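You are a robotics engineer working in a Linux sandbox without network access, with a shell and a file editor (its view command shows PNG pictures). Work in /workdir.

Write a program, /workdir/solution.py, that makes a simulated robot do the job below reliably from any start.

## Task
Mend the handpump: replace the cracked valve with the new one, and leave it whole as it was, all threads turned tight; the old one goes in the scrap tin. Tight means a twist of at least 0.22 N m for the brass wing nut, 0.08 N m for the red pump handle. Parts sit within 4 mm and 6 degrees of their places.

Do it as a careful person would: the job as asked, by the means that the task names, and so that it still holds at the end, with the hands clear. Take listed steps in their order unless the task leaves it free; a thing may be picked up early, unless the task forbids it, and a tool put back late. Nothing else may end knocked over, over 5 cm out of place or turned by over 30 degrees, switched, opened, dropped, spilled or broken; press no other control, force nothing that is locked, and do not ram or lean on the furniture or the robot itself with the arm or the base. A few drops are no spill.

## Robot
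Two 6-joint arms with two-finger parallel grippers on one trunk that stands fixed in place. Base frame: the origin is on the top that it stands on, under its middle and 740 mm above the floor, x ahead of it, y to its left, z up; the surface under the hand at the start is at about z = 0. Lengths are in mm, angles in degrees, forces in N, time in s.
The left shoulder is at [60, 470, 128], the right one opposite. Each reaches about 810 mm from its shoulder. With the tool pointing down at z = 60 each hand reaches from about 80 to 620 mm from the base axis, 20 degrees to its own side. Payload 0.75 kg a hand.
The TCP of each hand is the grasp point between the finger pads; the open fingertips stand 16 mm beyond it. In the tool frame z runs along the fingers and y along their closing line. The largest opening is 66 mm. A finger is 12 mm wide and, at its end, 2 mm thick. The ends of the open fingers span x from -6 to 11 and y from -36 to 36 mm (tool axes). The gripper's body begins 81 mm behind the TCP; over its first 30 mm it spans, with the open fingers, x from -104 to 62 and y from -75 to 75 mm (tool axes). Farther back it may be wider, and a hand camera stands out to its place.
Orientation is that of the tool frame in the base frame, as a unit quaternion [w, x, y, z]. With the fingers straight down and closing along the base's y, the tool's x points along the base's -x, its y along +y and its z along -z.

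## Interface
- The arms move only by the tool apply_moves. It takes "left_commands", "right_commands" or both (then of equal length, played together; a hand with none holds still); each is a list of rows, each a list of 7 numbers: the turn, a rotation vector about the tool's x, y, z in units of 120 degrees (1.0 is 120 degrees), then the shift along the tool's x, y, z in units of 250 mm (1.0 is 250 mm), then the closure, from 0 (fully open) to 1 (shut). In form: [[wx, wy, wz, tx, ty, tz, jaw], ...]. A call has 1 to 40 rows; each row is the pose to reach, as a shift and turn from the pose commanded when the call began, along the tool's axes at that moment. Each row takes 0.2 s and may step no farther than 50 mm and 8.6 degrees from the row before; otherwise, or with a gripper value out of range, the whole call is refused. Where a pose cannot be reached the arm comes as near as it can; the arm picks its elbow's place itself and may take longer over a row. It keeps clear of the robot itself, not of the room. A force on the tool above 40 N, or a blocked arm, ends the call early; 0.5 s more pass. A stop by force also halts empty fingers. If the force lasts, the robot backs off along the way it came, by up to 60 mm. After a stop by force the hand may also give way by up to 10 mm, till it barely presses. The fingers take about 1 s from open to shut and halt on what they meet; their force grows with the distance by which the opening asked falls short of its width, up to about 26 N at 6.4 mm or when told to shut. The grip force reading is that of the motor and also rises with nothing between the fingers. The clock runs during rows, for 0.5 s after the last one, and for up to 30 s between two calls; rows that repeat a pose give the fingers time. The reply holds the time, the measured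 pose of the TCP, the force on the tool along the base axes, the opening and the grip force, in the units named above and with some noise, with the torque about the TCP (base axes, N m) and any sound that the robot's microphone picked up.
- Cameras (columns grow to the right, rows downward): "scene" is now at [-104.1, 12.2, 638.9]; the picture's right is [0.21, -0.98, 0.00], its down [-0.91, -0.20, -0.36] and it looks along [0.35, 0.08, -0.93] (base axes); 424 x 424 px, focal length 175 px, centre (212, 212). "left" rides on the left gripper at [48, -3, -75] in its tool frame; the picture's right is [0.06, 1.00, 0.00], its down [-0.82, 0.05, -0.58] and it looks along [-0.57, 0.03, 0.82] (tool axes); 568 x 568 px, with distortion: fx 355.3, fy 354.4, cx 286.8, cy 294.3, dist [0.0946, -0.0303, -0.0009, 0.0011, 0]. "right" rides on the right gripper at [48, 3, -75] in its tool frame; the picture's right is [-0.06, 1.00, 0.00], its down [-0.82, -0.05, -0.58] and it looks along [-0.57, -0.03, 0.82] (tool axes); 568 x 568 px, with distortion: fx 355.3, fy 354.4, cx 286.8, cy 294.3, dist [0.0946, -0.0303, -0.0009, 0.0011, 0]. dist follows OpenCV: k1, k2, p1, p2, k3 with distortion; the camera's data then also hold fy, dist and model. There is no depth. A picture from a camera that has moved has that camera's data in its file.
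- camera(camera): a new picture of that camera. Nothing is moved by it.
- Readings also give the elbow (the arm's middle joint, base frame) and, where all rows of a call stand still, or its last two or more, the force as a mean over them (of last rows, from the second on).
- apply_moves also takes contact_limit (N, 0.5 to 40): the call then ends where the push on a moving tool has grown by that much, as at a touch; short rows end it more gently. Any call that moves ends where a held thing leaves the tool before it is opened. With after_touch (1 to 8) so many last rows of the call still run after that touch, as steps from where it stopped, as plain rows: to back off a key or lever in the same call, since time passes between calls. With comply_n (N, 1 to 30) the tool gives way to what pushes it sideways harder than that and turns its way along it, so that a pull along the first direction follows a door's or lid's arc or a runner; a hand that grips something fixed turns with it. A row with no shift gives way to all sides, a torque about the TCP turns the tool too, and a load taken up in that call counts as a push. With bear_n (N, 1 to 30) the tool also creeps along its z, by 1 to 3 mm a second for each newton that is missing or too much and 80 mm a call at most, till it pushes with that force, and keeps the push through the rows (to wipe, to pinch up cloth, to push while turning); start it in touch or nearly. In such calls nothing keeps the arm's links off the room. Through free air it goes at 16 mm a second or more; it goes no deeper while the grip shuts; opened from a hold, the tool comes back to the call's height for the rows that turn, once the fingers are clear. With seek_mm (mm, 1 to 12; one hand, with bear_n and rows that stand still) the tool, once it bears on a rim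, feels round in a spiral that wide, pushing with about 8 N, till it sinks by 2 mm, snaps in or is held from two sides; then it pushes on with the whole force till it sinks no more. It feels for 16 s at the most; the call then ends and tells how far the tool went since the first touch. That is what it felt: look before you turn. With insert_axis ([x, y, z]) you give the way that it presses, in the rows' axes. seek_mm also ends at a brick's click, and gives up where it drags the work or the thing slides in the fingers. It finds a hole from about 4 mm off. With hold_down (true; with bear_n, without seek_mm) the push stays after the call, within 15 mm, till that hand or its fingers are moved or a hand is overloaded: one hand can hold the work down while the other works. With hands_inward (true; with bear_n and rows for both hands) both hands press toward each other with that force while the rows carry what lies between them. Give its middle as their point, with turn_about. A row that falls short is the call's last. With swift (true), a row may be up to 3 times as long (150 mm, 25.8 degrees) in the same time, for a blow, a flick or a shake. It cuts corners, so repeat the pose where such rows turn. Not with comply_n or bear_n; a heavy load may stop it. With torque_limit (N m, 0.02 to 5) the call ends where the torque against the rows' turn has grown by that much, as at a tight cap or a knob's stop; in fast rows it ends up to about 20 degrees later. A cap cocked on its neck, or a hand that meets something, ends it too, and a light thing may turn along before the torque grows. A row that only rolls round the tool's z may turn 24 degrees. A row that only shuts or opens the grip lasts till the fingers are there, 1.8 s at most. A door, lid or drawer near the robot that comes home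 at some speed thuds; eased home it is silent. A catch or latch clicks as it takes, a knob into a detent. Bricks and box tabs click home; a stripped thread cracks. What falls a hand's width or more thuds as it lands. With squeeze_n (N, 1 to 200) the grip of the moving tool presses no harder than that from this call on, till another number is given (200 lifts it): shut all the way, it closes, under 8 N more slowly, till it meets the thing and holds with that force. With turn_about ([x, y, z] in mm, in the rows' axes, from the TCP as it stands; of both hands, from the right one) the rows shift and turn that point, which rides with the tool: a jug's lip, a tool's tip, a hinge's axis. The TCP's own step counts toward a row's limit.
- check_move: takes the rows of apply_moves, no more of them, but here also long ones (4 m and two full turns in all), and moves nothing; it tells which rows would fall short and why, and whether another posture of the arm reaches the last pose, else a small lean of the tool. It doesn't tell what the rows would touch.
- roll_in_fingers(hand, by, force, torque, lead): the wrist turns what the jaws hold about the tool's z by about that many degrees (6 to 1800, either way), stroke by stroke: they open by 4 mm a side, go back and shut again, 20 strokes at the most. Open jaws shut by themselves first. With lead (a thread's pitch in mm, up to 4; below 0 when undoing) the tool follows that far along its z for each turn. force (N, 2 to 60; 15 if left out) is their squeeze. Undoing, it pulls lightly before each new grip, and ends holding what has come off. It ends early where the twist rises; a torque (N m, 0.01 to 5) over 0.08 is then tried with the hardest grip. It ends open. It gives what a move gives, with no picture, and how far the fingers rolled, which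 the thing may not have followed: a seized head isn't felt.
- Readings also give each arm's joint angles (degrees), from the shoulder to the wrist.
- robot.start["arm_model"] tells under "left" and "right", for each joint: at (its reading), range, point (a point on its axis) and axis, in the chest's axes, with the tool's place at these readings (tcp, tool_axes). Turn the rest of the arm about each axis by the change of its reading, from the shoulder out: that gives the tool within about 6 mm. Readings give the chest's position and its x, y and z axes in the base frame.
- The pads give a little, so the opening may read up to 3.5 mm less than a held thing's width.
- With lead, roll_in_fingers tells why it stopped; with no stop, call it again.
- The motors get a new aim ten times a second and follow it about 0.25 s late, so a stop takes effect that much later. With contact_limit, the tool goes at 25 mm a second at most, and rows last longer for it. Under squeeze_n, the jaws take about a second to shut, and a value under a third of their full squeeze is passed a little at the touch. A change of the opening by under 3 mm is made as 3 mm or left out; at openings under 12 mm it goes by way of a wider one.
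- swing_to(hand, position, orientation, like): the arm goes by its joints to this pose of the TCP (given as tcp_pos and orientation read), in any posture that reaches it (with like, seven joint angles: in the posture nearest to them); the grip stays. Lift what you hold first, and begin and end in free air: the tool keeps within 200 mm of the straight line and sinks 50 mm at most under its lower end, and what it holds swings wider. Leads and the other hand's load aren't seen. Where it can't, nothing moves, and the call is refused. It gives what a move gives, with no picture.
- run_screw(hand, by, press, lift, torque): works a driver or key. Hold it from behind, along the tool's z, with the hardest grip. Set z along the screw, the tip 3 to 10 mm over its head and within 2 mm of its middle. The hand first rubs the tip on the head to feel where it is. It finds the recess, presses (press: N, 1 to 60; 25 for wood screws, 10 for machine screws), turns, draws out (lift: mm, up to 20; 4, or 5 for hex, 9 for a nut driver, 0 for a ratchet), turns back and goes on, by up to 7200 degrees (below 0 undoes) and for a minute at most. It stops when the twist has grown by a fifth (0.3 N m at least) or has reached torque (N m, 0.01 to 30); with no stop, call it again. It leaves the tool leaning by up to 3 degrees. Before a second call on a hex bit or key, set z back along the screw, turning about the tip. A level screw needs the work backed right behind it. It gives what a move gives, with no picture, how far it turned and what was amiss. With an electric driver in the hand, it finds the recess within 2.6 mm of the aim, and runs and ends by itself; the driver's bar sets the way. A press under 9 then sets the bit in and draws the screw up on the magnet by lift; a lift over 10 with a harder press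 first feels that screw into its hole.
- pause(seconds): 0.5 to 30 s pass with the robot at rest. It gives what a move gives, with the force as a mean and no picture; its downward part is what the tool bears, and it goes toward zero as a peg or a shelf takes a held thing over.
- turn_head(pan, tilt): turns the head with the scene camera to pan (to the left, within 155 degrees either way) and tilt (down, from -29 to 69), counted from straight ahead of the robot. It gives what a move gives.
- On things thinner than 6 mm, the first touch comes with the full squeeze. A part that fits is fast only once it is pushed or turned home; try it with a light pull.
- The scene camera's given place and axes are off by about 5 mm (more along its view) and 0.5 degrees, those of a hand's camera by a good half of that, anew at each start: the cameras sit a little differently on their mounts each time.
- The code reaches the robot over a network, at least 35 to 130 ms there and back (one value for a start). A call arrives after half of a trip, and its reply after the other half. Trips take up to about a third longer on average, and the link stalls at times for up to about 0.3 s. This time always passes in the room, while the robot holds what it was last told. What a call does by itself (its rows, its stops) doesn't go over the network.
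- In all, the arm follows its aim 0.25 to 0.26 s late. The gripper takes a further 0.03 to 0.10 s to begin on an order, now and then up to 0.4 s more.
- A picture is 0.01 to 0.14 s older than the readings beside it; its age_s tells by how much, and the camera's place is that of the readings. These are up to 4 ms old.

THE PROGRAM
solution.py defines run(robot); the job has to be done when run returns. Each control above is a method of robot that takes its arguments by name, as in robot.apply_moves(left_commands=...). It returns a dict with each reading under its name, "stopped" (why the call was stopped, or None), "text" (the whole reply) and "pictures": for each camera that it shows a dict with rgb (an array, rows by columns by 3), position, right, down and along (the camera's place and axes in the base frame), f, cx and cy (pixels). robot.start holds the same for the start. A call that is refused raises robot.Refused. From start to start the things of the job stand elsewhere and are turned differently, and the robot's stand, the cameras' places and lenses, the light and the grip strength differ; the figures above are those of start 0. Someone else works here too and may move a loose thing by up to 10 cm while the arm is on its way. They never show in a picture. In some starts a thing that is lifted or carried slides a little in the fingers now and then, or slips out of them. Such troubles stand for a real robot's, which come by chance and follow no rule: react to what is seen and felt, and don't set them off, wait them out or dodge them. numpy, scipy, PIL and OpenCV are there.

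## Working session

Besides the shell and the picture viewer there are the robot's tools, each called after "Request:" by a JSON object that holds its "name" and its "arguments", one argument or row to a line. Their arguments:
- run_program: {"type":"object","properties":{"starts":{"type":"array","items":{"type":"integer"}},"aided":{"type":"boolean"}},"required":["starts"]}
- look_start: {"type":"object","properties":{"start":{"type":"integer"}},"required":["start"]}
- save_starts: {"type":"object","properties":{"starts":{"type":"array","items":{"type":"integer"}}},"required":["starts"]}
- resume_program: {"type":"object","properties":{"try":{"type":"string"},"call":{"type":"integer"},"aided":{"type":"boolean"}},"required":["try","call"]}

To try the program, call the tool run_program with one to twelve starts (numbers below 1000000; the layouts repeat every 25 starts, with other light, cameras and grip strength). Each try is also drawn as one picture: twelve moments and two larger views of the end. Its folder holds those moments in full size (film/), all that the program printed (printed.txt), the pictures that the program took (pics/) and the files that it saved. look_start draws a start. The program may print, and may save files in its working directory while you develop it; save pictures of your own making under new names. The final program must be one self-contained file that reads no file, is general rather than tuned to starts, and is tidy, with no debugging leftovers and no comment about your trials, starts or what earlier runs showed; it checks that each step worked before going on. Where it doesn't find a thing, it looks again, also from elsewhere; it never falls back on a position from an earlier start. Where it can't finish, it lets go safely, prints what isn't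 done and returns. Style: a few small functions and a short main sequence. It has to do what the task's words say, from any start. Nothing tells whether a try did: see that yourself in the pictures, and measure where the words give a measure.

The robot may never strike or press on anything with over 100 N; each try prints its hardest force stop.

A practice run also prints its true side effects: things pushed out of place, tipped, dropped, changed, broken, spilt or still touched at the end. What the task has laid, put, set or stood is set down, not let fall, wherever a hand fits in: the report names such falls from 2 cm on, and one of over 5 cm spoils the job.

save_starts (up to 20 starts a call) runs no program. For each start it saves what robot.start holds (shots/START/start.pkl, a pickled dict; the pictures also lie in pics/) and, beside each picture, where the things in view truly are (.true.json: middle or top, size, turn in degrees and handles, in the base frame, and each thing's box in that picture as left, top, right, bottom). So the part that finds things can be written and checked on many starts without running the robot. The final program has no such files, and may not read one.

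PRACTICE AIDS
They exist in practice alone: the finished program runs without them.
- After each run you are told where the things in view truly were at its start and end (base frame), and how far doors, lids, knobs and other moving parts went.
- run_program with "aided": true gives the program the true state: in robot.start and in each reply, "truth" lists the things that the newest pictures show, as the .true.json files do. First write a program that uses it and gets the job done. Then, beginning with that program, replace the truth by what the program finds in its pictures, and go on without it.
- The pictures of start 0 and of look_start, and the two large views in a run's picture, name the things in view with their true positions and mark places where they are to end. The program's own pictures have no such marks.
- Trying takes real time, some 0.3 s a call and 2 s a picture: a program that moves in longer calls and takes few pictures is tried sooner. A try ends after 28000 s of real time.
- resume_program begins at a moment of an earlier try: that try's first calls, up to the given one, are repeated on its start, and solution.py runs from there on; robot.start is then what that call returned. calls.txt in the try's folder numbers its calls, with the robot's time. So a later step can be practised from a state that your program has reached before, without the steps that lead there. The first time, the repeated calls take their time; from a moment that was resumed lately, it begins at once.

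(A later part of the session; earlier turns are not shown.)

```bash
cd /workdir && wc -l src/*.py x5.py solution.py && cat x5.py
```

```text
   107 src/a_geometry.py
    82 src/b_shapes.py
   136 src/c_pictures.py
   230 src/d_arm.py
    60 src/e_parts.py
   116 src/f_looking.py
   162 src/g_handling.py
   121 src/h_nuts.py
   138 src/i_job.py
    66 src/z_dev.py
    12 x5.py
  1232 solution.py
  2462 total
import os
START=int(os.getcwd().split('start')[1].split('_')[0]) if 'start' in os.getcwd() else 0
RESUME={5:(28,'11',11,17)}
_first=run
def run(robot):
    if not robot.start.get('t'): return _first(robot)
    r,tag,first,last=RESUME[START];left,right,bench=restore(robot,r,START,tag);NOW['t']=robot.start['t']
    steps=list(plan(left,right,bench))
    for i,(name,arm,step,arguments) in enumerate(steps):
        if not first<=i<=last: continue
        checkpoint(str(i),left,right,bench);persist(arm,bench,step,arguments)
        if i+1==len(steps) or steps[i+1][1] is not arm: rest(arm)
```

```bash
cd /workdir && cat src/a_geometry.py src/b_shapes.py
```

```text
from functools import lru_cache

import cv2
import numpy as np
from scipy.spatial import ConvexHull

X, Y, Z = np.eye(3)
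HOME = np.eye(4)


class Trouble(Exception):
    """A step that could not be done."""


class Slipped(Trouble):
    """What a hand held has left it."""


# ---------------------------------------------------------------- geometry (mm, degrees)

def rot(v):
    return cv2.Rodrigues(np.radians(np.asarray(v, float)))[0]


def rotvec(R):
    if np.trace(R) > 2.9999:
        return np.degrees([R[2, 1] - R[1, 2], R[0, 2] - R[2, 0], R[1, 0] - R[0, 1]]) / 2
    return np.degrees(cv2.Rodrigues(np.ascontiguousarray(R))[0].ravel())


def pose(R=np.eye(3), p=(0, 0, 0)):
    T = np.eye(4)
    T[:3, :3], T[:3, 3] = R, p
    return T


def frame(axes, p):
    u, _, v = np.linalg.svd(np.transpose(axes))
    return pose(u @ v, p)


def upright(p, angle=0):
    return pose(rot(Z * angle), p)


def inv(T):
    return pose(T[:3, :3].T, -T[:3, :3].T @ T[:3, 3])


def apply(T, points):
    return np.asarray(points, float) @ T[:3, :3].T + T[:3, 3]


def nudge(x):
    """The pose of a rotation vector and a shift."""
    return pose(rot(x[:3]), x[3:])


def gap(A, B):
    """The nudge that takes pose A to pose B, in A's axes."""
    D = inv(A) @ B
    return np.r_[rotvec(D[:3, :3]), D[:3, 3]]


def carry(T):
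    """The matrix that takes a nudge of frame T into the axes that T is given in."""
    R = T[:3, :3]
    return np.block([[R, 0 * R], [np.radians(np.cross(T[:3, 3], R.T).T), R]])


def shift(T, d):
    return pose(p=d) @ T


def turn(T, angle, centre):
    """T turned about the vertical through centre."""
    R = rot(Z * angle)
    return pose(R, centre - R @ centre) @ T


def heading(angle):
    return rot(Z * angle) @ X


def yaw(T):
    return np.degrees(np.arctan2(-T[0, 1], T[1, 1]))


def tilt(T):
    return np.degrees(np.arccos(min(T[2, 2], 1)))


def wrap(angle, period=360):
    return (angle + period / 2) % period - period / 2


def between(A, B, mm, deg):
    g = gap(A, B)
    n = int(max(1, np.ceil(np.linalg.norm(g[3:]) / mm), np.ceil(np.linalg.norm(g[:3]) / deg)))
    return [A @ nudge(g * i / n) for i in range(1, n + 1)]


def tool(p, side, lean, pad=(0, 0, 0)):
    """Tool pose with its point pad at p, the wrist leaning toward the azimuth side."""
    return pose(rot(Z * side) @ rot(Y * lean) @ np.diag([1., -1, -1]), p) @ pose(p=np.negative(pad))


# ---------------------------------------------------------------- shapes

class Solid:
    """A convex body: its faces, and its edges with the two faces that meet at each."""

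    def __init__(self, points, colour=""):
        hull = ConvexHull(points)
        self.points, self.colour = hull.points[hull.vertices], colour
        self.planes = np.unique(hull.equations.round(4), axis=0)
        i, k = np.nonzero(hull.neighbors > np.arange(len(hull.neighbors))[:, None])
        faces = hull.equations[np.c_[i, hull.neighbors[i, k]]]
        ends = hull.points[hull.simplices[i[:, None], (k[:, None] + [1, 2]) % 3]]
        flatness = (faces[:, 0, :3] * faces[:, 1, :3]).sum(1)
        edge = flatness < .9999
        self.ends, self.faces, self.sharp = ends[edge], faces[edge], flatness[edge] < .5
        self.dots = np.vstack([np.linspace(a, b, 2 + int(np.linalg.norm(b - a) / 8)) for a, b in self.ends])

    def distance(self, points):
        return (points @ self.planes[:, :3].T + self.planes[:, 3]).max(1).min()

    def hides(self, eye, points):
        height, rate = self.planes @ np.r_[eye, 1] + .3, (points - eye) @ self.planes[:, :3].T
        meet = -height / np.where(rate == 0, 1e-9, rate)
        enter, leave = np.where(rate < 0, meet, 0).max(1), np.where(rate < 0, 1, meet).min(1)
        return np.maximum(enter, 0) < np.minimum(leave, 1)


def ring(r, z, x=0, y=0, slant=0, n=40):
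    return [[x, y, z] + rot(Y * slant) @ heading(360 * i / n) * r for i in range(n)]


def drum(r, low, high, colour="", y=0):
    return Solid([p for z in (low, high) for p in ring(r, z, y=y, n=40 if r > 12 else 24)], colour)


def block(x, y, low, high, colour="", r=0.):
    """A box of half sizes x and y, its edges rounded by r."""
    ball = np.array([rot(Z * a) @ rot(-Y * b) @ X for a in (0, 30, 60, 90) for b in (0, 30, 60, 90)])
    corner = [x - r, y - r, (high - low) / 2 - r] + r * ball
    return Solid(np.vstack([corner * [i, j, k] for i in (-1, 1) for j in (-1, 1) for k in (-1, 1)])
                 + Z * (low + high) / 2, colour)


def placed(T, shape):
    return [Solid(apply(T, solid.points), solid.colour) for solid in shape]


def box(xs, ys, zs):
    return Solid([[x, y, z] for x in xs for y in ys for z in zs])


@lru_cache
def fingers(width):
    sections = ((18, (-3.5, 10.5), (-.5, 4)), (-48, (-26, 26), (4, 27)))
    return [Solid([[x, s * (width / 2 + y), z] for z, xs, ys in sections for x in xs for y in ys]) for s in (-1, 1)]


HAND = [box((-22, 22), (-75, 75), (-105, -74)), box((35, 62), (-20, 20), (-100, -73)),
        box((-104, -40), (-35, 35), (-150, -93)), box((-35, 35), (-30, 30), (-240, -105))]

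# Each part has its origin under its middle. The pump's frame has the studs along y and x away from the robot.
STUD, STUD_TOP, COLLAR_TOP, PLATE_TOP, HEAD, PITCH = 60, 156.5, 40.5, 147, 24, 1.25
BASE = [block(43.75, 84, 0, 10.7, "green", 2.5), Solid(ring(39.7, 10.7) + ring(36.9, COLLAR_TOP), "green"),
        drum(4, 10.7, STUD_TOP, y=STUD), drum(4, 10.7, STUD_TOP, y=-STUD)]
BENDS = [ring(10.6, z, x, slant=a, n=16) for x, z, a in
         ((-27, 75.2, 90), (-47.6, 75.2, 90), (-59.2, 72.3, 47), (-70.6, 56, 34))]
BARREL = [drum(29, 0, 100, "green")] + [Solid(a + b, "green") for a, b in zip(BENDS, BENDS[1:])]
PLATE = [block(29, 75, 0, 12, "steel")]
HOLES = [drum(5, 11.9, 12, y=y) for y in (STUD, -STUD)]
PISTON = [drum(23, 0, HEAD), drum(5, HEAD, 150), drum(9, 150, 163, "red"), block(9, 36, 162.5, 177, "red", 4)]
WING = (8.5, 1.3), (12.3, 1.3), (19.5, 12.3), (19.6, 20.3), (17.4, 22.5), (13.3, 21.9), (8.5, 11.7)
NUT = [drum(9, 0, 12, "brass")] + [Solid([[s * r, y, z] for r, z in WING for y in (-1.7, 1.7)], "brass") for s in (-1, 1)]
KNOB = ring(10.8, 5.2) + ring(10.8, 20.2) + ring(10, 21)
VALVE, OLD_VALVE = [drum(27.8, .9, 5.2, "orange"), Solid(KNOB, "brass")], [drum(27.8, .9, 5.2), Solid(KNOB, "patina")]
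TIN = [Solid([p for x in (-48, 48) for y in (-48, 48) for z in (29.5, 30) for p in ring(12, z, x, y, n=16)], "steel")]
VALVE_SEAT, BARREL_SEAT, PLATE_SEAT, PISTON_SEAT = (upright(Z * z) for z in (30, 35, 135, 51))
BODY = BASE + placed(BARREL_SEAT, BARREL[:1])
SHELL = BODY + placed(PLATE_SEAT, [Solid(PLATE[0].points)])
PUMP = SHELL + placed(PISTON_SEAT, PISTON[1:]) + [drum(9, PLATE_TOP, PLATE_TOP + 12, "brass", y) for y in (STUD, -STUD)]

ROBOT = [drum(52, 0, 45), drum(32, 45, 400), *placed(upright([60, 0, 0]), [drum(95, 0, 90, y=y) for y in (470, -470)])]
```

```bash
cd /workdir && cat src/c_pictures.py
```

```text
# ---------------------------------------------------------------- pictures

# Hue, its spread, and the least and most saturation.
HUES = {"green": (135, 42, .2, 1), "red": (0, 12, .45, 1), "brass": (34, 21, .5, 1), "orange": (24, 13, .5, 1),
        "patina": (120, 35, .13, .45), "wood": (40, 18, .15, .5), "steel": (0, 181, 0, .15)}
NEAR, FAR = (20, 12, 8), (45, 30, 20, 12, 8)  # how many pixels off a fit looks for a colour's edge, step by step


def balance(rgb):
    """Channel gains that give the wooden top, which fills much of this picture, its own colour."""
    hue, purity, value = cv2.split(cv2.cvtColor(rgb.astype(np.float32), cv2.COLOR_RGB2HSV))
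    wood = rgb[(hue > 15) & (hue < 75) & (purity > .1) & (purity < .45) & (value > np.median(value))]
    return np.float32([1.12, 1.01, .8] / np.median(wood / wood.mean(1, keepdims=True), 0))


class Picture:
    def __init__(self, data, place, in_front, gains):
        self.place, self.in_front = place, in_front
        self.focus, self.centre = np.array([data["f"], data["fy"]]), np.array([data["cx"], data["cy"]])
        self.dist = np.array(data["dist"], float)
        self.smooth = cv2.GaussianBlur(data["rgb"].astype(np.float32) * gains, (0, 0), .7)
        hue, purity, value = cv2.split(cv2.cvtColor(self.smooth + 3, cv2.COLOR_RGB2HSV))
        masks = {name: (np.abs(wrap(hue - h)) < spread) & (least <= purity) & (purity <= most)
                 for name, (h, spread, least, most) in HUES.items()}
        masks["steel"] &= value > .35 * np.median(value)
        masks["wood"] |= data["rgb"].max(2) > 250
        self.masks = {name: cv2.GaussianBlur(np.float32(mask), (0, 0), 1.5) for name, mask in masks.items()}

    def pixels(self, T, points):
        """Where the points of a thing at pose T show."""
        p = apply(inv(self.place) @ T, points)
        x, y = np.moveaxis(p[..., :2] / np.maximum(p[..., 2:], 1), -1, 0)
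        k1, k2, p1, p2, k3 = self.dist
        r = np.minimum(x * x + y * y, 1.8)
        g = 1 + r * (k1 + r * (k2 + r * k3))
        return np.stack([x * g + 2 * p1 * x * y + p2 * (r + 2 * x * x),
                         y * g + 2 * p2 * x * y + p1 * (r + 2 * y * y)], -1) * self.focus + self.centre

    def blobs(self, colour, height, least, most):
        """Where patches of a colour lie if they are at this height; least and most bound their area in mm²."""
        _, _, stats, middles = cv2.connectedComponentsWithStats(np.uint8(self.masks[colour] > .5))
        K = np.array([[self.focus[0], 0, self.centre[0]], [0, self.focus[1], self.centre[1]], [0, 0, 1]])
        rays = np.c_[cv2.undistortPoints(middles[:, None], K, self.dist)[:, 0], np.ones(len(middles))] @ self.place[:3, :3].T
        depth = (height - self.place[2, 3]) / rays[:, 2]
        area = stats[:, 4] * (depth / self.focus[0]) ** 2
        return [self.place[:3, 3] + rays[i] * depth[i] for i in np.argsort(-area)
                if i and 0 < depth[i] < 800 and least < area[i] < most]

    def has(self, colour, T, points):
        return cv2.remap(self.masks[colour], np.float32([self.pixels(T, points)]), None, cv2.INTER_LINEAR)[0]

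    def cover(self, T, shape):
        """How much of a shape at pose T lies on its own colours, from 0 to 1."""
        return np.mean([self.has(s.colour, T, .75 * s.points + .25 * s.points.mean(0)).mean() for s in shape if s.colour])

    def shows(self, T, points, others=()):
        """Which points lie in the picture with none of the (pose, shape) others before them."""
        at = self.pixels(T, points)
        seen = ((at > 4) & (at < len(self.smooth) - 5)).all(1)
        for place, shape in [*self.in_front, *others]:
            eye, there = apply(inv(place), self.place[:3, 3]), apply(inv(place) @ T, points)
            for solid in shape:
                seen[seen] = ~solid.hides(eye, there[seen])
        return seen

    def outline(self, T, shape, others, step=4):
        """Points on a shape's visible edges, their outward normals in the picture and the colour inside."""
        eye, points, normals, colours = apply(inv(T), self.place[:3, 3]), [], [], []
        for solid in shape:
            front = solid.faces @ np.r_[eye, 1] > 0
            rim = front[:, 0] != front[:, 1]
            use = rim | front[:, 0] & solid.sharp
            ends, at = solid.ends[use], self.pixels(T, solid.ends[use])
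            length = np.cumsum(np.r_[0, np.linalg.norm(at[:, 1] - at[:, 0], axis=1).clip(1e-3, 600)])
            i, part = np.divmod(np.interp(np.arange(step / 2, length[-1], step), length, range(len(length))), 1)
            i = i.astype(int)
            along = ends[i, 1] - ends[i, 0]
            p = ends[i, 0] + along * part[:, None]
            normal = (self.pixels(T, p + along * .01) - self.pixels(T, p))[:, ::-1] * [1, -1]
            outward = (normal * (self.pixels(T, p) - self.pixels(T, solid.points.mean(0)))).sum(1)
            points.append(p)
            normals.append(normal * (np.sign(outward) / (np.linalg.norm(normal, axis=1) + 1e-12))[:, None])
            colours.append(np.where(rim[use][i], solid.colour, ""))
        points, normals, colours = map(np.concatenate, (points, normals, colours))
        seen = self.shows(T, points, [(T, shape), *others])
        return points[seen], normals[seen], colours[seen]

    def edges(self, at, normals, reach, colours=None):
        """How far along each normal the picture has an edge (given colours: where that colour ends)."""
        steps = np.arange(-reach - 1, reach + 1.1, .5 if colours is None else 1)
        line = at[:, None] + normals[:, None] * steps[:, None]

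        def sample(image, rows):
            return sum(cv2.remap(image, np.float32(line + k * normals[:, None, ::-1] * [1, -1])[rows], None,
                                 cv2.INTER_LINEAR, borderMode=cv2.BORDER_REPLICATE) for k in (-1.5, 0, 1.5)) / 3

        if colours is None:
            profile = sample(self.smooth, slice(None))
            slope = np.linalg.norm(profile[:, 2:] - profile[:, :-2], axis=2)
        else:
            slope = np.zeros((len(at), len(steps) - 2))
            for colour in set(colours) - {""}:
                profile = sample(self.masks[colour], colours == colour)
                slope[colours == colour] = 25 * (profile[:, :-2] - profile[:, 2:]).clip(0)
        before, middle, after, steps = slope[:, :-2], slope[:, 1:-1], slope[:, 2:], steps[2:-2]
        peak = middle * (middle >= after) * (middle > before)
        best = np.arange(len(at)), np.argmax(np.sqrt(peak) * np.exp(-.75 * (steps / reach) ** 2), 1)
        fine = (before - after)[best] / np.minimum((before + after - 2 * middle)[best], -1e-6) / 2
        return np.where(peak[best] > 4, steps[best[1]] + fine * (steps[1] - steps[0]), np.nan)

    def fit(self, T, shape, doubt, others=(), rough=()):
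        """Lay a shape on its edges, starting at pose T, which may be off by doubt (a nudge or its covariance).

        Gives the pose, the share of the shape's edges that were found, and the covariance that they alone leave."""
        start, prior = T, np.linalg.inv(doubt if np.ndim(doubt) == 2 else np.diag(np.square(doubt)))
        for i, reach in enumerate([*rough, 6, 4, 3, 2, 2]):
            points, normals, colours = self.outline(T, shape, others)
            if len(points) < 10:
                return start, 0, None
            at, step = self.pixels(T, points), np.zeros(6)
            miss = np.nan_to_num(self.edges(at, normals, reach, colours if i < len(rough) else None), nan=1e3)
            J = np.stack([((self.pixels(T @ nudge(e), points) - at) * normals).sum(1) * 1e3 for e in np.eye(6) * 1e-3], 1)
            for k in range(6):
                weight = 1 / (1 + ((miss - J @ step) / (reach / min(k + 1, 4))) ** 2) ** 2 / (2 + reach ** 2 / 4)
                firm = J.T @ (J * weight[:, None])
                step = np.linalg.solve(firm + prior, J.T @ (weight * miss) - prior @ gap(start, T))
            T = T @ nudge(step)
        return T, (np.abs(miss - J @ step) < 1).sum() / max(len(miss), 30), np.linalg.inv(firm + 1e-6 * np.eye(6))

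    def spot(self, guesses, shape, doubt, others=(), rough=NEAR):
        """The best fit that starts from one of the guesses that lie best on the shape's colours."""
        best = sorted(guesses, key=lambda T: -self.cover(T, shape))[:3] if len(guesses) > 3 else guesses
        return max((self.fit(T, shape, doubt, others, r) for T in best for r in ((), rough)),
                   key=lambda found: found[1], default=(HOME, 0, None))
```

```bash
cd /workdir && cat src/d_arm.py src/e_parts.py
```

```text
# ---------------------------------------------------------------- the arm

HIGH = 262  # the height at which a hand clears the whole pump


class Arm:
    """One arm, in the pump's frame. Its readings are off, so it learns their error from pictures of the pump."""

    JOINTS = [0, 1, 3, 4, 5, 6]
    DOUBT = np.array([[.01, .3, .3, 2.3, 1.5, 2],        # joint offsets
                      [.001, .03, .08, .25, .25, .001],  # joint flex for each N m
                      [.25, .25, .25, 2.5, 2.5, 2.5],    # the camera on its mount
                      [.3, .3, 10, 30, 30, 1.5]])        # the pump on the top
    SOFT = np.array([0, -.11, -.2, -.6, -.6, 0])         # degrees that a joint gives way for each N m
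    WAIST, STRAIGHT, REACH = 75.5, 12, 592               # the limits of the first joint, the elbow and the reach
    LEAST, MOST = np.array([[-60, -100, 20, -150, 14, -168], [74.5, 65, 172, 150, 123, 168]])  # angles that work well
    NOISE = carry(upright(Z * 110)) @ np.diag([.01, .01, .01, .05, .05, .05]) @ carry(upright(Z * 110)).T
    reply = None  # the newest readings, of both arms

    def __init__(self, robot, name):
        self.robot, self.name, Arm.reply = robot, name, robot.start
        model, camera = robot.start["arm_model"][name], robot.start["pictures"][name]
        chest = np.array(robot.start["chest position"])
        self.at, self.point, self.axis = (np.array(model[k], float)[self.JOINTS] for k in ("at", "point", "axis"))
        self.point += chest
        self.axis /= np.linalg.norm(self.axis, axis=1)[:, None]
        self.rest = frame(model["tool_axes"], model["tcp"] + chest)
        self.mount = inv(self.read()) @ frame([camera[k] for k in ("right", "down", "along")], camera["position"])
        self.load, self.held, self.span = None, None, 0
        self.pump, self.error, self.sightings, self.gains = HOME, np.zeros((4, 6)), [], None
        self.covariance = np.diag(self.DOUBT.ravel() ** 2)
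        self.command, self.jaw, self.sag, self.way = self.read(), 0., np.array([0, .35, .7, .5, .1, 0]), np.zeros(6)

    def get(self, reading):
        return self.reply[f"{self.name}_{reading}"]

    def read(self):
        w, *v = self.get("orientation")
        angle = 2 * np.degrees(np.arctan2(np.linalg.norm(v), w))
        return pose(rot(np.array(v) / np.linalg.norm(v) * angle), self.get("tcp_pos"))

    def joints(self):
        return self.solve(self.read(), np.array(self.get("joint angles"))[self.JOINTS])

    def chain(self, q):
        """Each joint's axis and place, and the tool's pose, in the base frame."""
        T, axes, points = HOME, [], []
        for point, axis, angle in zip(self.point, self.axis, q - self.at):
            R = rot(axis * angle)
            T = T @ pose(R, point - R @ point)
            axes.append(T[:3, :3] @ axis)
            points.append(apply(T, point))
        return np.array(axes), np.array(points), T @ self.rest

    def solve(self, goal, q):
        for _ in range(40):
            axes, points, T = self.chain(q)
            miss = np.r_[3 * rotvec(goal[:3, :3] @ T[:3, :3].T), goal[:3, 3] - T[:3, 3]]
            if np.abs(miss).max() < .01:
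                break
            J = np.c_[3 * axes, np.radians(np.cross(axes, T[:3, 3] - points))].T
            step = np.linalg.solve(J.T @ J + 1e-3 * np.eye(6), J.T @ miss)
            q = q + step / max(1, np.abs(step).max() / 20)
            q[2] = max(q[2], self.STRAIGHT)
        return q

    def weight(self, q):
        """Rough torque of the arm's own weight on each joint, N m."""
        axes, points, T = self.chain(q)
        masses = (.8, points[1:3].mean(0), 1), (.7, points[3], 2), (.3, points[4], 4), (.8, apply(T, [-10, 0, -110]), 5)
        return sum((np.cross(c - points, -9.81e-3 * m * Z) * axes).sum(1) * (np.arange(6) <= j) for m, c, j in masses)

    def bend(self, q):
        return self.error[0] + self.error[1] * self.weight(q)

    def origin(self):
        return self.pump @ nudge(self.error[3])

    def here(self):
        q = self.joints()
        return inv(self.origin()) @ self.chain(q + self.bend(q))[2]

    def aim(self, goal, q):
        """Joint readings at which the tool truly stands at goal."""
        true = self.solve(self.origin() @ goal, q)
        return true - self.bend(true - self.bend(true))

    def camera(self, q):
        """The camera's pose at joint readings q, and how each error moves what it sees."""
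        axes, points, T = self.chain(q + self.bend(q))
        place = inv(self.origin()) @ T @ self.mount @ nudge(self.error[2])
        twists = carry(inv(self.origin())) @ np.c_[axes, np.radians(np.cross(points, axes))].T
        return place, np.c_[twists, twists * self.weight(q), carry(place), -np.eye(6)]

    def hand(self):
        return self.here(), fingers(self.get("grip_width"))

    def picture(self):
        data = self.robot.camera(camera=self.name)["pictures"][self.name]
        if self.gains is None:
            self.gains = balance(data["rgb"])
        return Picture(data, self.camera(self.joints())[0], [self.hand()], self.gains)

    def learn(self, picture, shape, others=()):
        """Correct the arm's error by a picture, just taken, of pump parts that are in their places."""
        J = self.camera(self.joints())[1]
        T, share, doubt = picture.spot([HOME], shape, J @ self.covariance @ J.T + 16 * self.NOISE, others, FAR)
        note("learn", self.name, share, gap(upright(Z * 110), T @ upright(Z * 110)))  # dev
        if share > .65:
            self.correct(picture, T, HOME, doubt)
        return share > .65

    def correct(self, picture, seen, true, doubt):
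        """Take in that the picture shows a thing at the pose seen which truly is at true, give or take doubt."""
        q, doubt = self.joints(), carry(true) @ doubt @ carry(true).T + self.NOISE
        self.sightings.append((q, inv(picture.place) @ seen @ inv(true), np.linalg.inv(doubt)))
        for _ in range(3):
            H = np.diag(self.DOUBT.ravel() ** -2)
            slope = H @ self.error.ravel()
            for readings, pump, trust in self.sightings:
                place, J = self.camera(readings)
                H, slope = H + J.T @ trust @ J, slope + J.T @ trust @ gap(HOME, place @ pump)
            self.error = self.error - np.linalg.solve(H, slope).reshape(4, 6)
        self.covariance = np.linalg.inv(H)
        picture.place, picture.in_front = self.camera(q)[0], [self.hand()]

    def rows(self, poses):
        return {self.name + "_commands": [[*map(float, gap(self.command, T) / np.repeat([120, 250], 3)), self.jaw] for T in poses]}

    def send(self, poses, **options):
        """Command these poses, one a row; tells why the call ended early, if it did."""
        for i in range(0, len(poses), 40):
            part = poses[i:i + 40]
            Arm.reply = self.robot.apply_moves(**self.rows(part), **options)
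            self.command = part[-1]
            why = self.reply["stopped"] or next((key for key in self.reply if "out of reach" in key), None)
            if why:
                note("STOP", why[:110], S(self), tru(self.load.name, self.here()[:3, 3]) if self.load else "")  # dev
                self.command = self.read()
                return why

    def follow(self, path, **options):
        """Go through the true poses of path, leading each joint by its sag and its friction."""
        q, poses = self.joints(), [self.command]
        for T in path:
            last, q = q, self.aim(T, q)
            self.way = np.where(np.abs(q - last) > .06, np.sign(q - last), self.way)
            weight = self.weight(q)
            led = q + self.sag + self.SOFT * weight + self.way * [.3, .09 * max(weight[1], 2), .45, .2, .12, .3]
            led[0] = min(led[0], self.WAIST + 1)
            poses += between(poses[-1], self.chain(led)[2], 45, 8.5)
        why = self.send(poses[1:], **options)
        if self.load and self.get("grip_width") < self.span - 4:
            raise Slipped(f"the {self.load.name} slipped from the {self.name} hand")
        if why and ("force on the tool" in why or "blocked" in why):
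            raise Trouble(f"the {self.name} hand met something")
        if why and "left the tool" in why and len(path) > 1:
            passed = np.argmin([np.linalg.norm(gap(self.here(), T)) for T in path[:-1]])
            return self.follow(path[passed + 1:], **options)
        return why

    def move(self, *goals, mm=30, deg=7):
        path = [self.here()]
        for goal in goals:
            path += between(path[-1], goal, mm, deg)
        self.follow(path[1:])

    def settle(self, goal, within=1.3, tries=5):
        """Learn the sag here, in free air, till the tool stands at goal."""
        for i in range(tries):
            if np.linalg.norm(self.get("force")) > 20:
                raise Trouble(f"the {self.name} hand leans on something")
            q = self.joints()
            self.sag = np.clip(self.sag + (self.aim(goal, q) - q) * (.6 if i else .9), -4, 4)
            if np.linalg.norm(gap(goal, self.here()).reshape(2, 3), axis=1).max() < within:
                break
            self.follow([goal])

    def grip(self, width):
        self.jaw = float(np.clip(1 - width / 66, 0, 1))
        self.send([self.command])
        return self.get("grip_width")

    def wrist(self, T):
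        """Where the wrist stands from the shoulder with the tool at T."""
        return apply(self.origin() @ T, apply(inv(self.rest), self.point[4])) - self.point[1]

    def reaches(self, T):
        """Whether T suits the joints. The roll keeps to half a turn, so that the short way to a pose is always open."""
        if abs(wrap(yaw(T) + 120 * np.sign(self.point[0, 1]))) > 91:
            return False
        q = self.aim(T, np.array([50., -10, 110, 0, 70, -70]))
        return np.all((self.LEAST < q) & (q < self.MOST))

    def may_go(self, T):
        """Whether the robot itself finds the way down to T clear of its body."""
        poses = [self.chain(self.aim(G, self.joints()))[2] for G in (self.over(T, HIGH), T)]
        return self.reaches(T) and "every row is in reach" in self.robot.check_move(**self.rows(poses))["text"]

    def over(self, T, height):
        """T raised toward height, as far as the arm reaches."""
        x, y, z = self.wrist(T)
        return shift(T, Z * max(min(height - T[2, 3], np.sqrt(max(self.REACH ** 2 - x * x - y * y, 0)) - z), 0))

    def rise(self, height=HIGH):
        top = self.over(self.here(), height)
        if top[2, 3] > self.here()[2, 3] + 5:
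            self.move(top, mm=9 if self.load else 15)

    def travel(self, goal, height=HIGH):
        """Go up to height, across, and down to goal."""
        path = [self.over(T, height) for T in between(self.here(), goal, 20 if self.load else 30, 7)]
        self.rise(height)
        self.follow(path)
        if path[-1][2, 3] > goal[2, 3] + 100:
            self.settle(path[-1], 3, 2)
        if path[-1][2, 3] > goal[2, 3]:
            self.move(goal, mm=20)
        if np.linalg.norm(gap(goal, self.here())) > 35:
            raise Trouble(f"the {self.name} arm was held up")

    def view(self, target, side, lean, distance):
        """The tool pose at which the camera has target in the middle of its picture."""
        return tool(target, side, lean, apply(self.mount, Z * distance))

    def look(self, *view):
        self.move(self.view(*view))
        return self.picture()


# ---------------------------------------------------------------- the things on the top

class Part:
    """A loose thing with its last known pose, and its seat among the pump parts around. It looks the same after a
    turn by period. Each hold is a tool pose in the part's frame, the part's width there and a mark against that hold."""

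    def __init__(self, name, shape, period, seat=None, around=BASE, holds=(), opening=52, more=()):
        self.name, self.shape, self.period, self.holds, self.opening = name, shape, period, holds, opening
        self.seat, self.pose, self.around = seat, seat, around
        self.bulk = Solid(np.vstack([solid.points for solid in [*shape, *more]]))

    def turns(self, T, step):
        return [T @ upright([0, 0, 0], a) for a in range(0, self.period, step)]

    def over_seat(self):
        return np.linalg.norm((self.pose - self.seat)[:2, 3]) < 10

    def in_seat(self, T):
        return np.linalg.norm((T - self.seat)[:3, 3]) < 2.5 and tilt(T) < 4


def nut_hold(nut, side):
    """The hold on a nut from this side, a multiple of 90 degrees from its wings: by the wing tips or by the hub."""
    if round((yaw(nut) - side) / 90) % 2:
        return tool(nut[:3, 3] + Z * 15.5, side, 48, (3, 0, 8)), 38.8, 15
    return tool(nut[:3, 3] + Z * 10.5, side, 48, (3.5, 0, 11)), 16.8, 0


def handle_hold(side):
    return tool(Z * 169, side, 55, (3.5, 0, 6)), 17.2, abs(wrap(side - 90, 180)) / 3


def knob_holds(lean, mark=0):
    return [(tool(Z * 14, side, lean, (3.5, 0, 11)), 20.5, mark) for side in range(0, 360, 10)]


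class Bench:
    """What is known to stand on the top, and pictures that show where it is bare."""

    def __init__(self, robot_base):
        self.nuts = {name: Part(f"{name} wing nut", NUT, 180, upright([0, y, PLATE_TOP], 90), SHELL,
                                [nut_hold(HOME, side) for side in (0, 90, 180, 270)]) for name, y in (("left", STUD), ("right", -STUD))}
        self.piston = Part("piston", PISTON, 180, PISTON_SEAT, SHELL, [handle_hold(side + skew) for side in (90, -90) for skew in (0, 25, -25)],
                           60, [drum(80, HEAD, HEAD + 12)])
        self.plate = Part("plate", PLATE + HOLES, 180, PLATE_SEAT, BODY)
        self.barrel = Part("barrel", BARREL, 360, BARREL_SEAT, BASE, [(tool(Z * 91, 55, 21, (3.5, 0, 8)), 57, 0)], 66)
        self.old = Part("cracked valve", OLD_VALVE, 1, VALVE_SEAT, BASE, knob_holds(27) + knob_holds(42, 12), 40)
        self.new = Part("new valve", VALVE, 1, VALVE_SEAT, BASE, self.old.holds, 40)
        self.tin = Part("scrap tin", TIN, 90, more=[drum(60, 0, 1)])
        self.parts = [*self.nuts.values(), self.piston, self.barrel, self.old, self.new, self.tin]
        self.fixed, self.pictures = np.vstack([solid.dots for solid in BASE + placed(robot_base, ROBOT)]), []

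    def dots(self, but):
        return np.vstack([self.fixed] + [apply(p.pose, p.bulk.dots) for p in self.parts if p is not but])

    def cluttered(self, points):
        """How much of the top under these points was never seen bare, from 0 to 1."""
        return 1 - np.max([picture.has("wood", HOME, points * [1, 1, 0]) for picture in self.pictures], 0).mean()
```

```bash
cd /workdir && cat src/f_looking.py src/g_handling.py
```

```text
# ---------------------------------------------------------------- looking

REST = {"left": tool((0, 250, 300), 45, 10), "right": tool((170, -480, 300), -60, 10)}

# Views of the pump: side, lean, distance and the height looked at.
VIEWS = {"left": [(50, 15, 320, 130), (90, 45, 300, 80), (90, 55, 210, 80), (70, 35, 240, 130), (70, 15, 210, 130),
                  (10, 0, 260, 130), (-20, 15, 190, 130)],
         "right": [(-55, 10, 320, 130), (-85, 45, 260, 130), (-70, 55, 220, 80), (-40, 55, 260, 80),
                   (-55, 20, 210, 130), (-25, 15, 210, 130)]}

# High views of the top: the point looked at, side and lean.
LOOKOUTS = {"left": [((-40, 160, 0), 30, -10), ((130, -20, 0), 70, -18), ((-70, 40, 0), 60, -5), ((60, 200, 0), 70, -15),
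                     ((-110, 220, 0), 0, -5), ((130, -150, 0), 110, 0)],
            "right": [((-40, -290, 0), -25, -10), ((140, -160, 0), -60, -15), ((260, -330, 0), -110, -15),
                      ((-70, -260, 0), -50, 0), ((0, -380, 0), -10, -15)]}


def rest(arm):
    arm.travel(REST[arm.name])


def find_pump(arm):
    """Look over the middle of the top for the red handle on its green body."""
    for target in ([160, 60, 130], [200, 140, 130], [200, -40, 130], [300, 60, 130]):
        picture = arm.look(target, 50, 10, 380)
        guesses = [upright(p * [1, 1, 0], a) for p in picture.blobs("red", 220, 400, 4000) for a in range(-90, 90, 10)]
        T, share, doubt = picture.spot(guesses, PUMP, [3, 3, 10, 15, 15, 15], rough=FAR)
        note("find_pump", len(guesses), share, P(T))  # dev
        if share > .65:
            arm.pump = upright(T[:3, 3] * [1, 1, 0], yaw(T))
            return arm.correct(picture, T, HOME, doubt)
    raise Trouble("the pump was not found")


def calibrate(arm):
    seen = sum(arm.learn(arm.look(Z * height, *view), PUMP) for *view, height in VIEWS[arm.name])
    note("calibrated", arm.name, seen, arm.error.ravel(), P(arm.origin()))  # dev
    if seen < 4:
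        raise Trouble(f"the {arm.name} hand cannot see the pump well enough")


def locate(picture, part, expected, doubt, others=()):
    """The pose of a part that should be about where expected, if the picture shows it. Nuts and handle may have spun."""
    others = [*others, (HOME, part.around)]
    T, share, _ = picture.spot([expected], part.shape, doubt, others)
    spins = [shift(G, Z * up) for G in part.turns(expected, 10) for up in (0, -2, 2)] if part.period == 180 else []
    for guesses in spins, *([shift(expected, d)] for d in np.r_[np.eye(3), -np.eye(3)] * doubt[3:] * 3):
        if share < .8:
            other, its_share, _ = picture.spot(guesses, part.shape, doubt, others)
            if its_share > share + .06:
                T, share = other, its_share
    note("see", part.name, share, gap(expected, T), P(T), tru(part.name, T[:3, 3]))  # dev
    spun = yaw(inv(expected) @ T)
    return T @ upright([0, 0, 0], wrap(spun, part.period) - spun) if share > .5 else None


def see(arm, part, others=(), doubt=(1, 1, 15, 4, 4, 1)):
    """Measure a part that should stand about where it was; tells whether it is there."""
    T = locate(arm.picture(), part, part.pose, doubt, others)
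    if T is not None:
        part.pose = upright(T[:3, 3], yaw(T))
    return T is not None


def see_load(arm, picture=None, others=()):
    """Measure how the held part lies in the fingers; tells whether it could be seen."""
    T = locate(picture or arm.picture(), arm.load, arm.here() @ arm.held, (4, 4, 8, 2, 2, 3), others)
    if T is not None:
        arm.held = inv(arm.here()) @ T
    return T is not None


def spot_on_top(picture, part):
    """Where a picture shows the part standing on the top, if it does."""
    solid = max((solid for solid in part.shape if solid.colour), key=lambda solid: np.ptp(solid.points, axis=0)[:2].prod())
    area = np.sort(np.ptp(solid.points, axis=0))[1:].prod()
    best, place = .7, None
    for blob in picture.blobs(solid.colour, solid.points[:, 2].mean(), area / 5, area * 4)[:6]:
        T, share, _ = picture.spot(part.turns(upright(blob * [1, 1, 0]), 15), part.shape, [1, 1, 15, 15, 15, 3], rough=FAR)
        note("spot", part.name, share, picture.cover(T, part.shape), picture.shows(T, part.bulk.dots).mean(), P(T), tru(part.name, T[:3, 3]))  # dev
        if share > best and picture.cover(T, part.shape) > .4 and picture.shows(T, part.bulk.dots).mean() > .7:
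            best, place = share, upright(T[:3, 3] * [1, 1, 0], yaw(T))
    return place


def look_out(arm, lookout):
    arm.travel(arm.view(*lookout, 390))
    return arm.picture()


def find(arm, part, pictures=None):
    """Look for a part all over this hand's side of the top, first near where it was."""
    for picture in pictures or (look_out(arm, lookout) for lookout in
                                sorted(LOOKOUTS[arm.name], key=lambda view: np.linalg.norm(view[0] - part.pose[:3, 3]))):
        T = spot_on_top(picture, part)
        if T is not None:
            part.pose = T
            return
    raise Trouble(f"the {part.name} was not found")


def survey(left, right):
    """Learn where the pump, the new valve and the tin are, and how each arm errs."""
    find_pump(left)
    calibrate(left)
    bench, right.pump = Bench(inv(left.origin())), left.origin()
    for arm, part in ((left, bench.new), (right, bench.tin)):
        if arm is right:
            calibrate(right)
        pictures = [look_out(arm, lookout) for lookout in LOOKOUTS[arm.name]]
        bench.pictures += pictures
        find(arm, part, pictures)
        rest(arm)
    return bench


# ---------------------------------------------------------------- taking, carrying and setting down

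UNDERSIDE = np.array([[x, y, z] for x, z in ((20, -30), (30, -55), (60, -75), (60, -100)) for y in range(-60, 61, 20)])


def room(arm, T, opening, dots):
    """How far the hand at T stays from the dots."""
    near = apply(inv(T), dots)
    return min(22, *(solid.distance(near) for solid in HAND + fingers(opening))) if arm.reaches(T) else -99


def comfort(arm, bench, T, opening, dots):
    """Room counts most; then a bare top under the hand, and a wrist near the robot."""
    return room(arm, T, opening, dots) - 20 * bench.cluttered(apply(T, UNDERSIDE)) - arm.wrist(T)[0] / 100


def first_in_reach(arm, choices, tool_pose, score):
    """The choice with the best score at which the arm can stand."""
    for choice in sorted(choices, key=score, reverse=True)[:12]:
        if arm.may_go(tool_pose(choice)):
            return choice
    raise Trouble(f"the {arm.name} hand has no way there")


def close_on(arm, part, hold, width, hover):
    """From hover go to the pose hold and grip; tells whether the part, which is this wide, is in the fingers."""
    arm.move(hover)
    arm.settle(hover, 2)
    arm.move(hold, mm=10)
    arm.settle(hold, 1.8, 3)
    before = gap(hold, arm.here())  # dev
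    arm.span = arm.grip(0)
    note("grip", part.name, width, before, S(arm))  # dev
    if abs(arm.span - width) < 3:
        arm.load, arm.held = part, inv(arm.here()) @ part.pose
        arm.held[1, 3] = 0
    else:
        arm.grip(part.opening)
    return arm.load is part


def let_go(arm):
    part, arm.load = arm.load, None
    T = arm.here() @ arm.held
    part.pose = upright(T[:3, 3], yaw(T))
    arm.grip(part.opening)


def take(arm, bench, part):
    """Grip a part by the hold that leaves the most room, wherever it has got to."""
    for _ in range(6):
        if arm.load is part:
            return see_load(arm)
        dots, expected = bench.dots(part), part.pose
        arm.rise()
        hold, width, _ = first_in_reach(arm, part.holds, lambda h: expected @ h[0],
                                        lambda h: comfort(arm, bench, expected @ h[0], part.opening, dots) - h[2])
        note("take", part.name, room(arm, expected @ hold, part.opening, dots), H(expected @ hold))  # dev
        if room(arm, expected @ hold, part.opening, dots) < -8:
            raise Trouble(f"the {arm.name} hand cannot get at the {part.name}")
        arm.grip(part.opening)
        arm.travel(shift(expected @ hold, Z * 30))
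        if not see(arm, part):
            find(arm, part)
        elif np.linalg.norm(gap(expected, part.pose)) < 15:
            close_on(arm, part, part.pose @ hold, width, shift(part.pose @ hold, Z * 15))
    raise Trouble(f"the {part.name} could not be gripped")


def bring(arm, T):
    """Carry the held part to pose T, with its foot above the studs on the way."""
    goal = T @ inv(arm.held)
    arm.travel(goal, max(HIGH, STUD_TOP + 22 + goal[2, 3] - T[2, 3]))
    arm.settle(goal, 2)
    see_load(arm)


def lower(arm, most):
    """Go straight down, by most at most, till the held part stands on something; gives the part's pose."""
    start = arm.here()
    for down in np.arange(2, most + 7, 2):
        arm.move(shift(start, -Z * down))
        note("  down", down, gap(start, arm.here()) @ carry(pose(start[:3, :3])).T, arm.get("force"))  # dev
        if arm.get("force")[2] > 5 or down - (start[2, 3] - arm.here()[2, 3]) > 7:
            arm.move(shift(arm.here(), -Z))
            break
    return arm.here() @ arm.held


def facing(arm, spots, sides):
    """The poses of the held part, upright at these spots, at which the wrist leans toward these sides."""
    x, y, _ = -inv(arm.held)[:3, 2]
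    return [upright([*spot, 0][:3], side - np.degrees(np.arctan2(y, x))) for spot in spots for side in sides]


def best_place(arm, bench, spots, sides):
    """Of the poses at these spots, the one that leaves the most room and lies best on the bare top."""
    part, dots = arm.load, bench.dots(arm.load)
    return first_in_reach(arm, facing(arm, spots, sides), lambda T: T @ inv(arm.held), lambda T: min(
        comfort(arm, bench, T @ inv(arm.held), part.opening, dots), part.bulk.distance(apply(inv(T), dots)))
        - 40 * bench.cluttered(apply(T, 1.2 * part.bulk.dots)))


def set_down(arm, place):
    """Stand the held part at a place just under it, and see that it stands."""
    part = arm.load
    arm.move(shift(place, Z * 6) @ inv(arm.held), mm=8)
    lower(arm, 20)
    let_go(arm)
    part.pose[2, 3] = place[2, 3]
    arm.move(shift(arm.here(), Z * 30), mm=10)
    if not see(arm, part):
        raise Trouble(f"the {part.name} does not stand where it was put")


def put_aside(arm, bench, part, spots, sides):
    take(arm, bench, part)
    place = best_place(arm, bench, spots, sides)
    note("place", part.name, P(place), bench.cluttered(apply(place, 1.2 * part.bulk.dots)), H(place @ inv(arm.held)))  # dev
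    bring(arm, shift(place, Z * 20))
    set_down(arm, place)


def line_up(arm, goal, eye):
    """Hold the held part at goal, as the camera of the arm eye sees it among the pump parts around its seat."""
    for _ in range(4):
        picture, hand = eye.picture(), [arm.hand()]
        eye.learn(picture, arm.load.around, hand + [(arm.here() @ arm.held, arm.load.shape)])
        if not see_load(arm, picture, hand):
            raise Trouble(f"the {arm.load.name} cannot be seen in the hand")
        note("  line_up", gap(goal, arm.here() @ arm.held))  # dev
        if np.abs(gap(goal, arm.here() @ arm.held) / [1, 1, 1, .6, .6, 1.5]).max() < 1:
            return
        arm.move(goal @ inv(arm.held), mm=5, deg=3)
        arm.settle(goal @ inv(arm.held), .6, 8)
    if np.abs(gap(goal, arm.here() @ arm.held)).max() > 3:
        raise Trouble(f"the {arm.load.name} does not line up")


def insert(arm, seat, mouth, eye):
    """Lower the held part into its seat, whose mouth is at this height; where it catches, try a little beside."""
    part, depth = arm.load, mouth + 3 - seat[2, 3]
    for aside in ((0, 0), (0, 0), (0, 0), (0, -1), (0, 1), (1, 0), (-1, 0), (0, 0)):
        line_up(arm, shift(seat, [*aside, depth]), eye)
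        above, reached = arm.here(), lower(arm, depth)
        reached[2, 3] = max(reached[2, 3], seat[2, 3])
        seen = locate(eye.picture(), part, reached, (2, 2, 3, 2, 2, 2), [arm.hand()])
        note("insert", part.name, aside, P(reached), tru(part.name, reached[:3, 3]))  # dev
        if seen is not None and part.in_seat(seen):
            return
        arm.move(shift(above, Z * 5), mm=5)
    raise Trouble(f"the {part.name} does not go into its seat")


def leave_seated(arm, eye):
    """Let go of the part just fitted, and see that it stays in its seat."""
    part = arm.load
    let_go(arm)
    if not (see(eye, part, [arm.hand()]) and part.in_seat(part.pose)):
        raise Trouble(f"the {part.name} is not in its seat")
```

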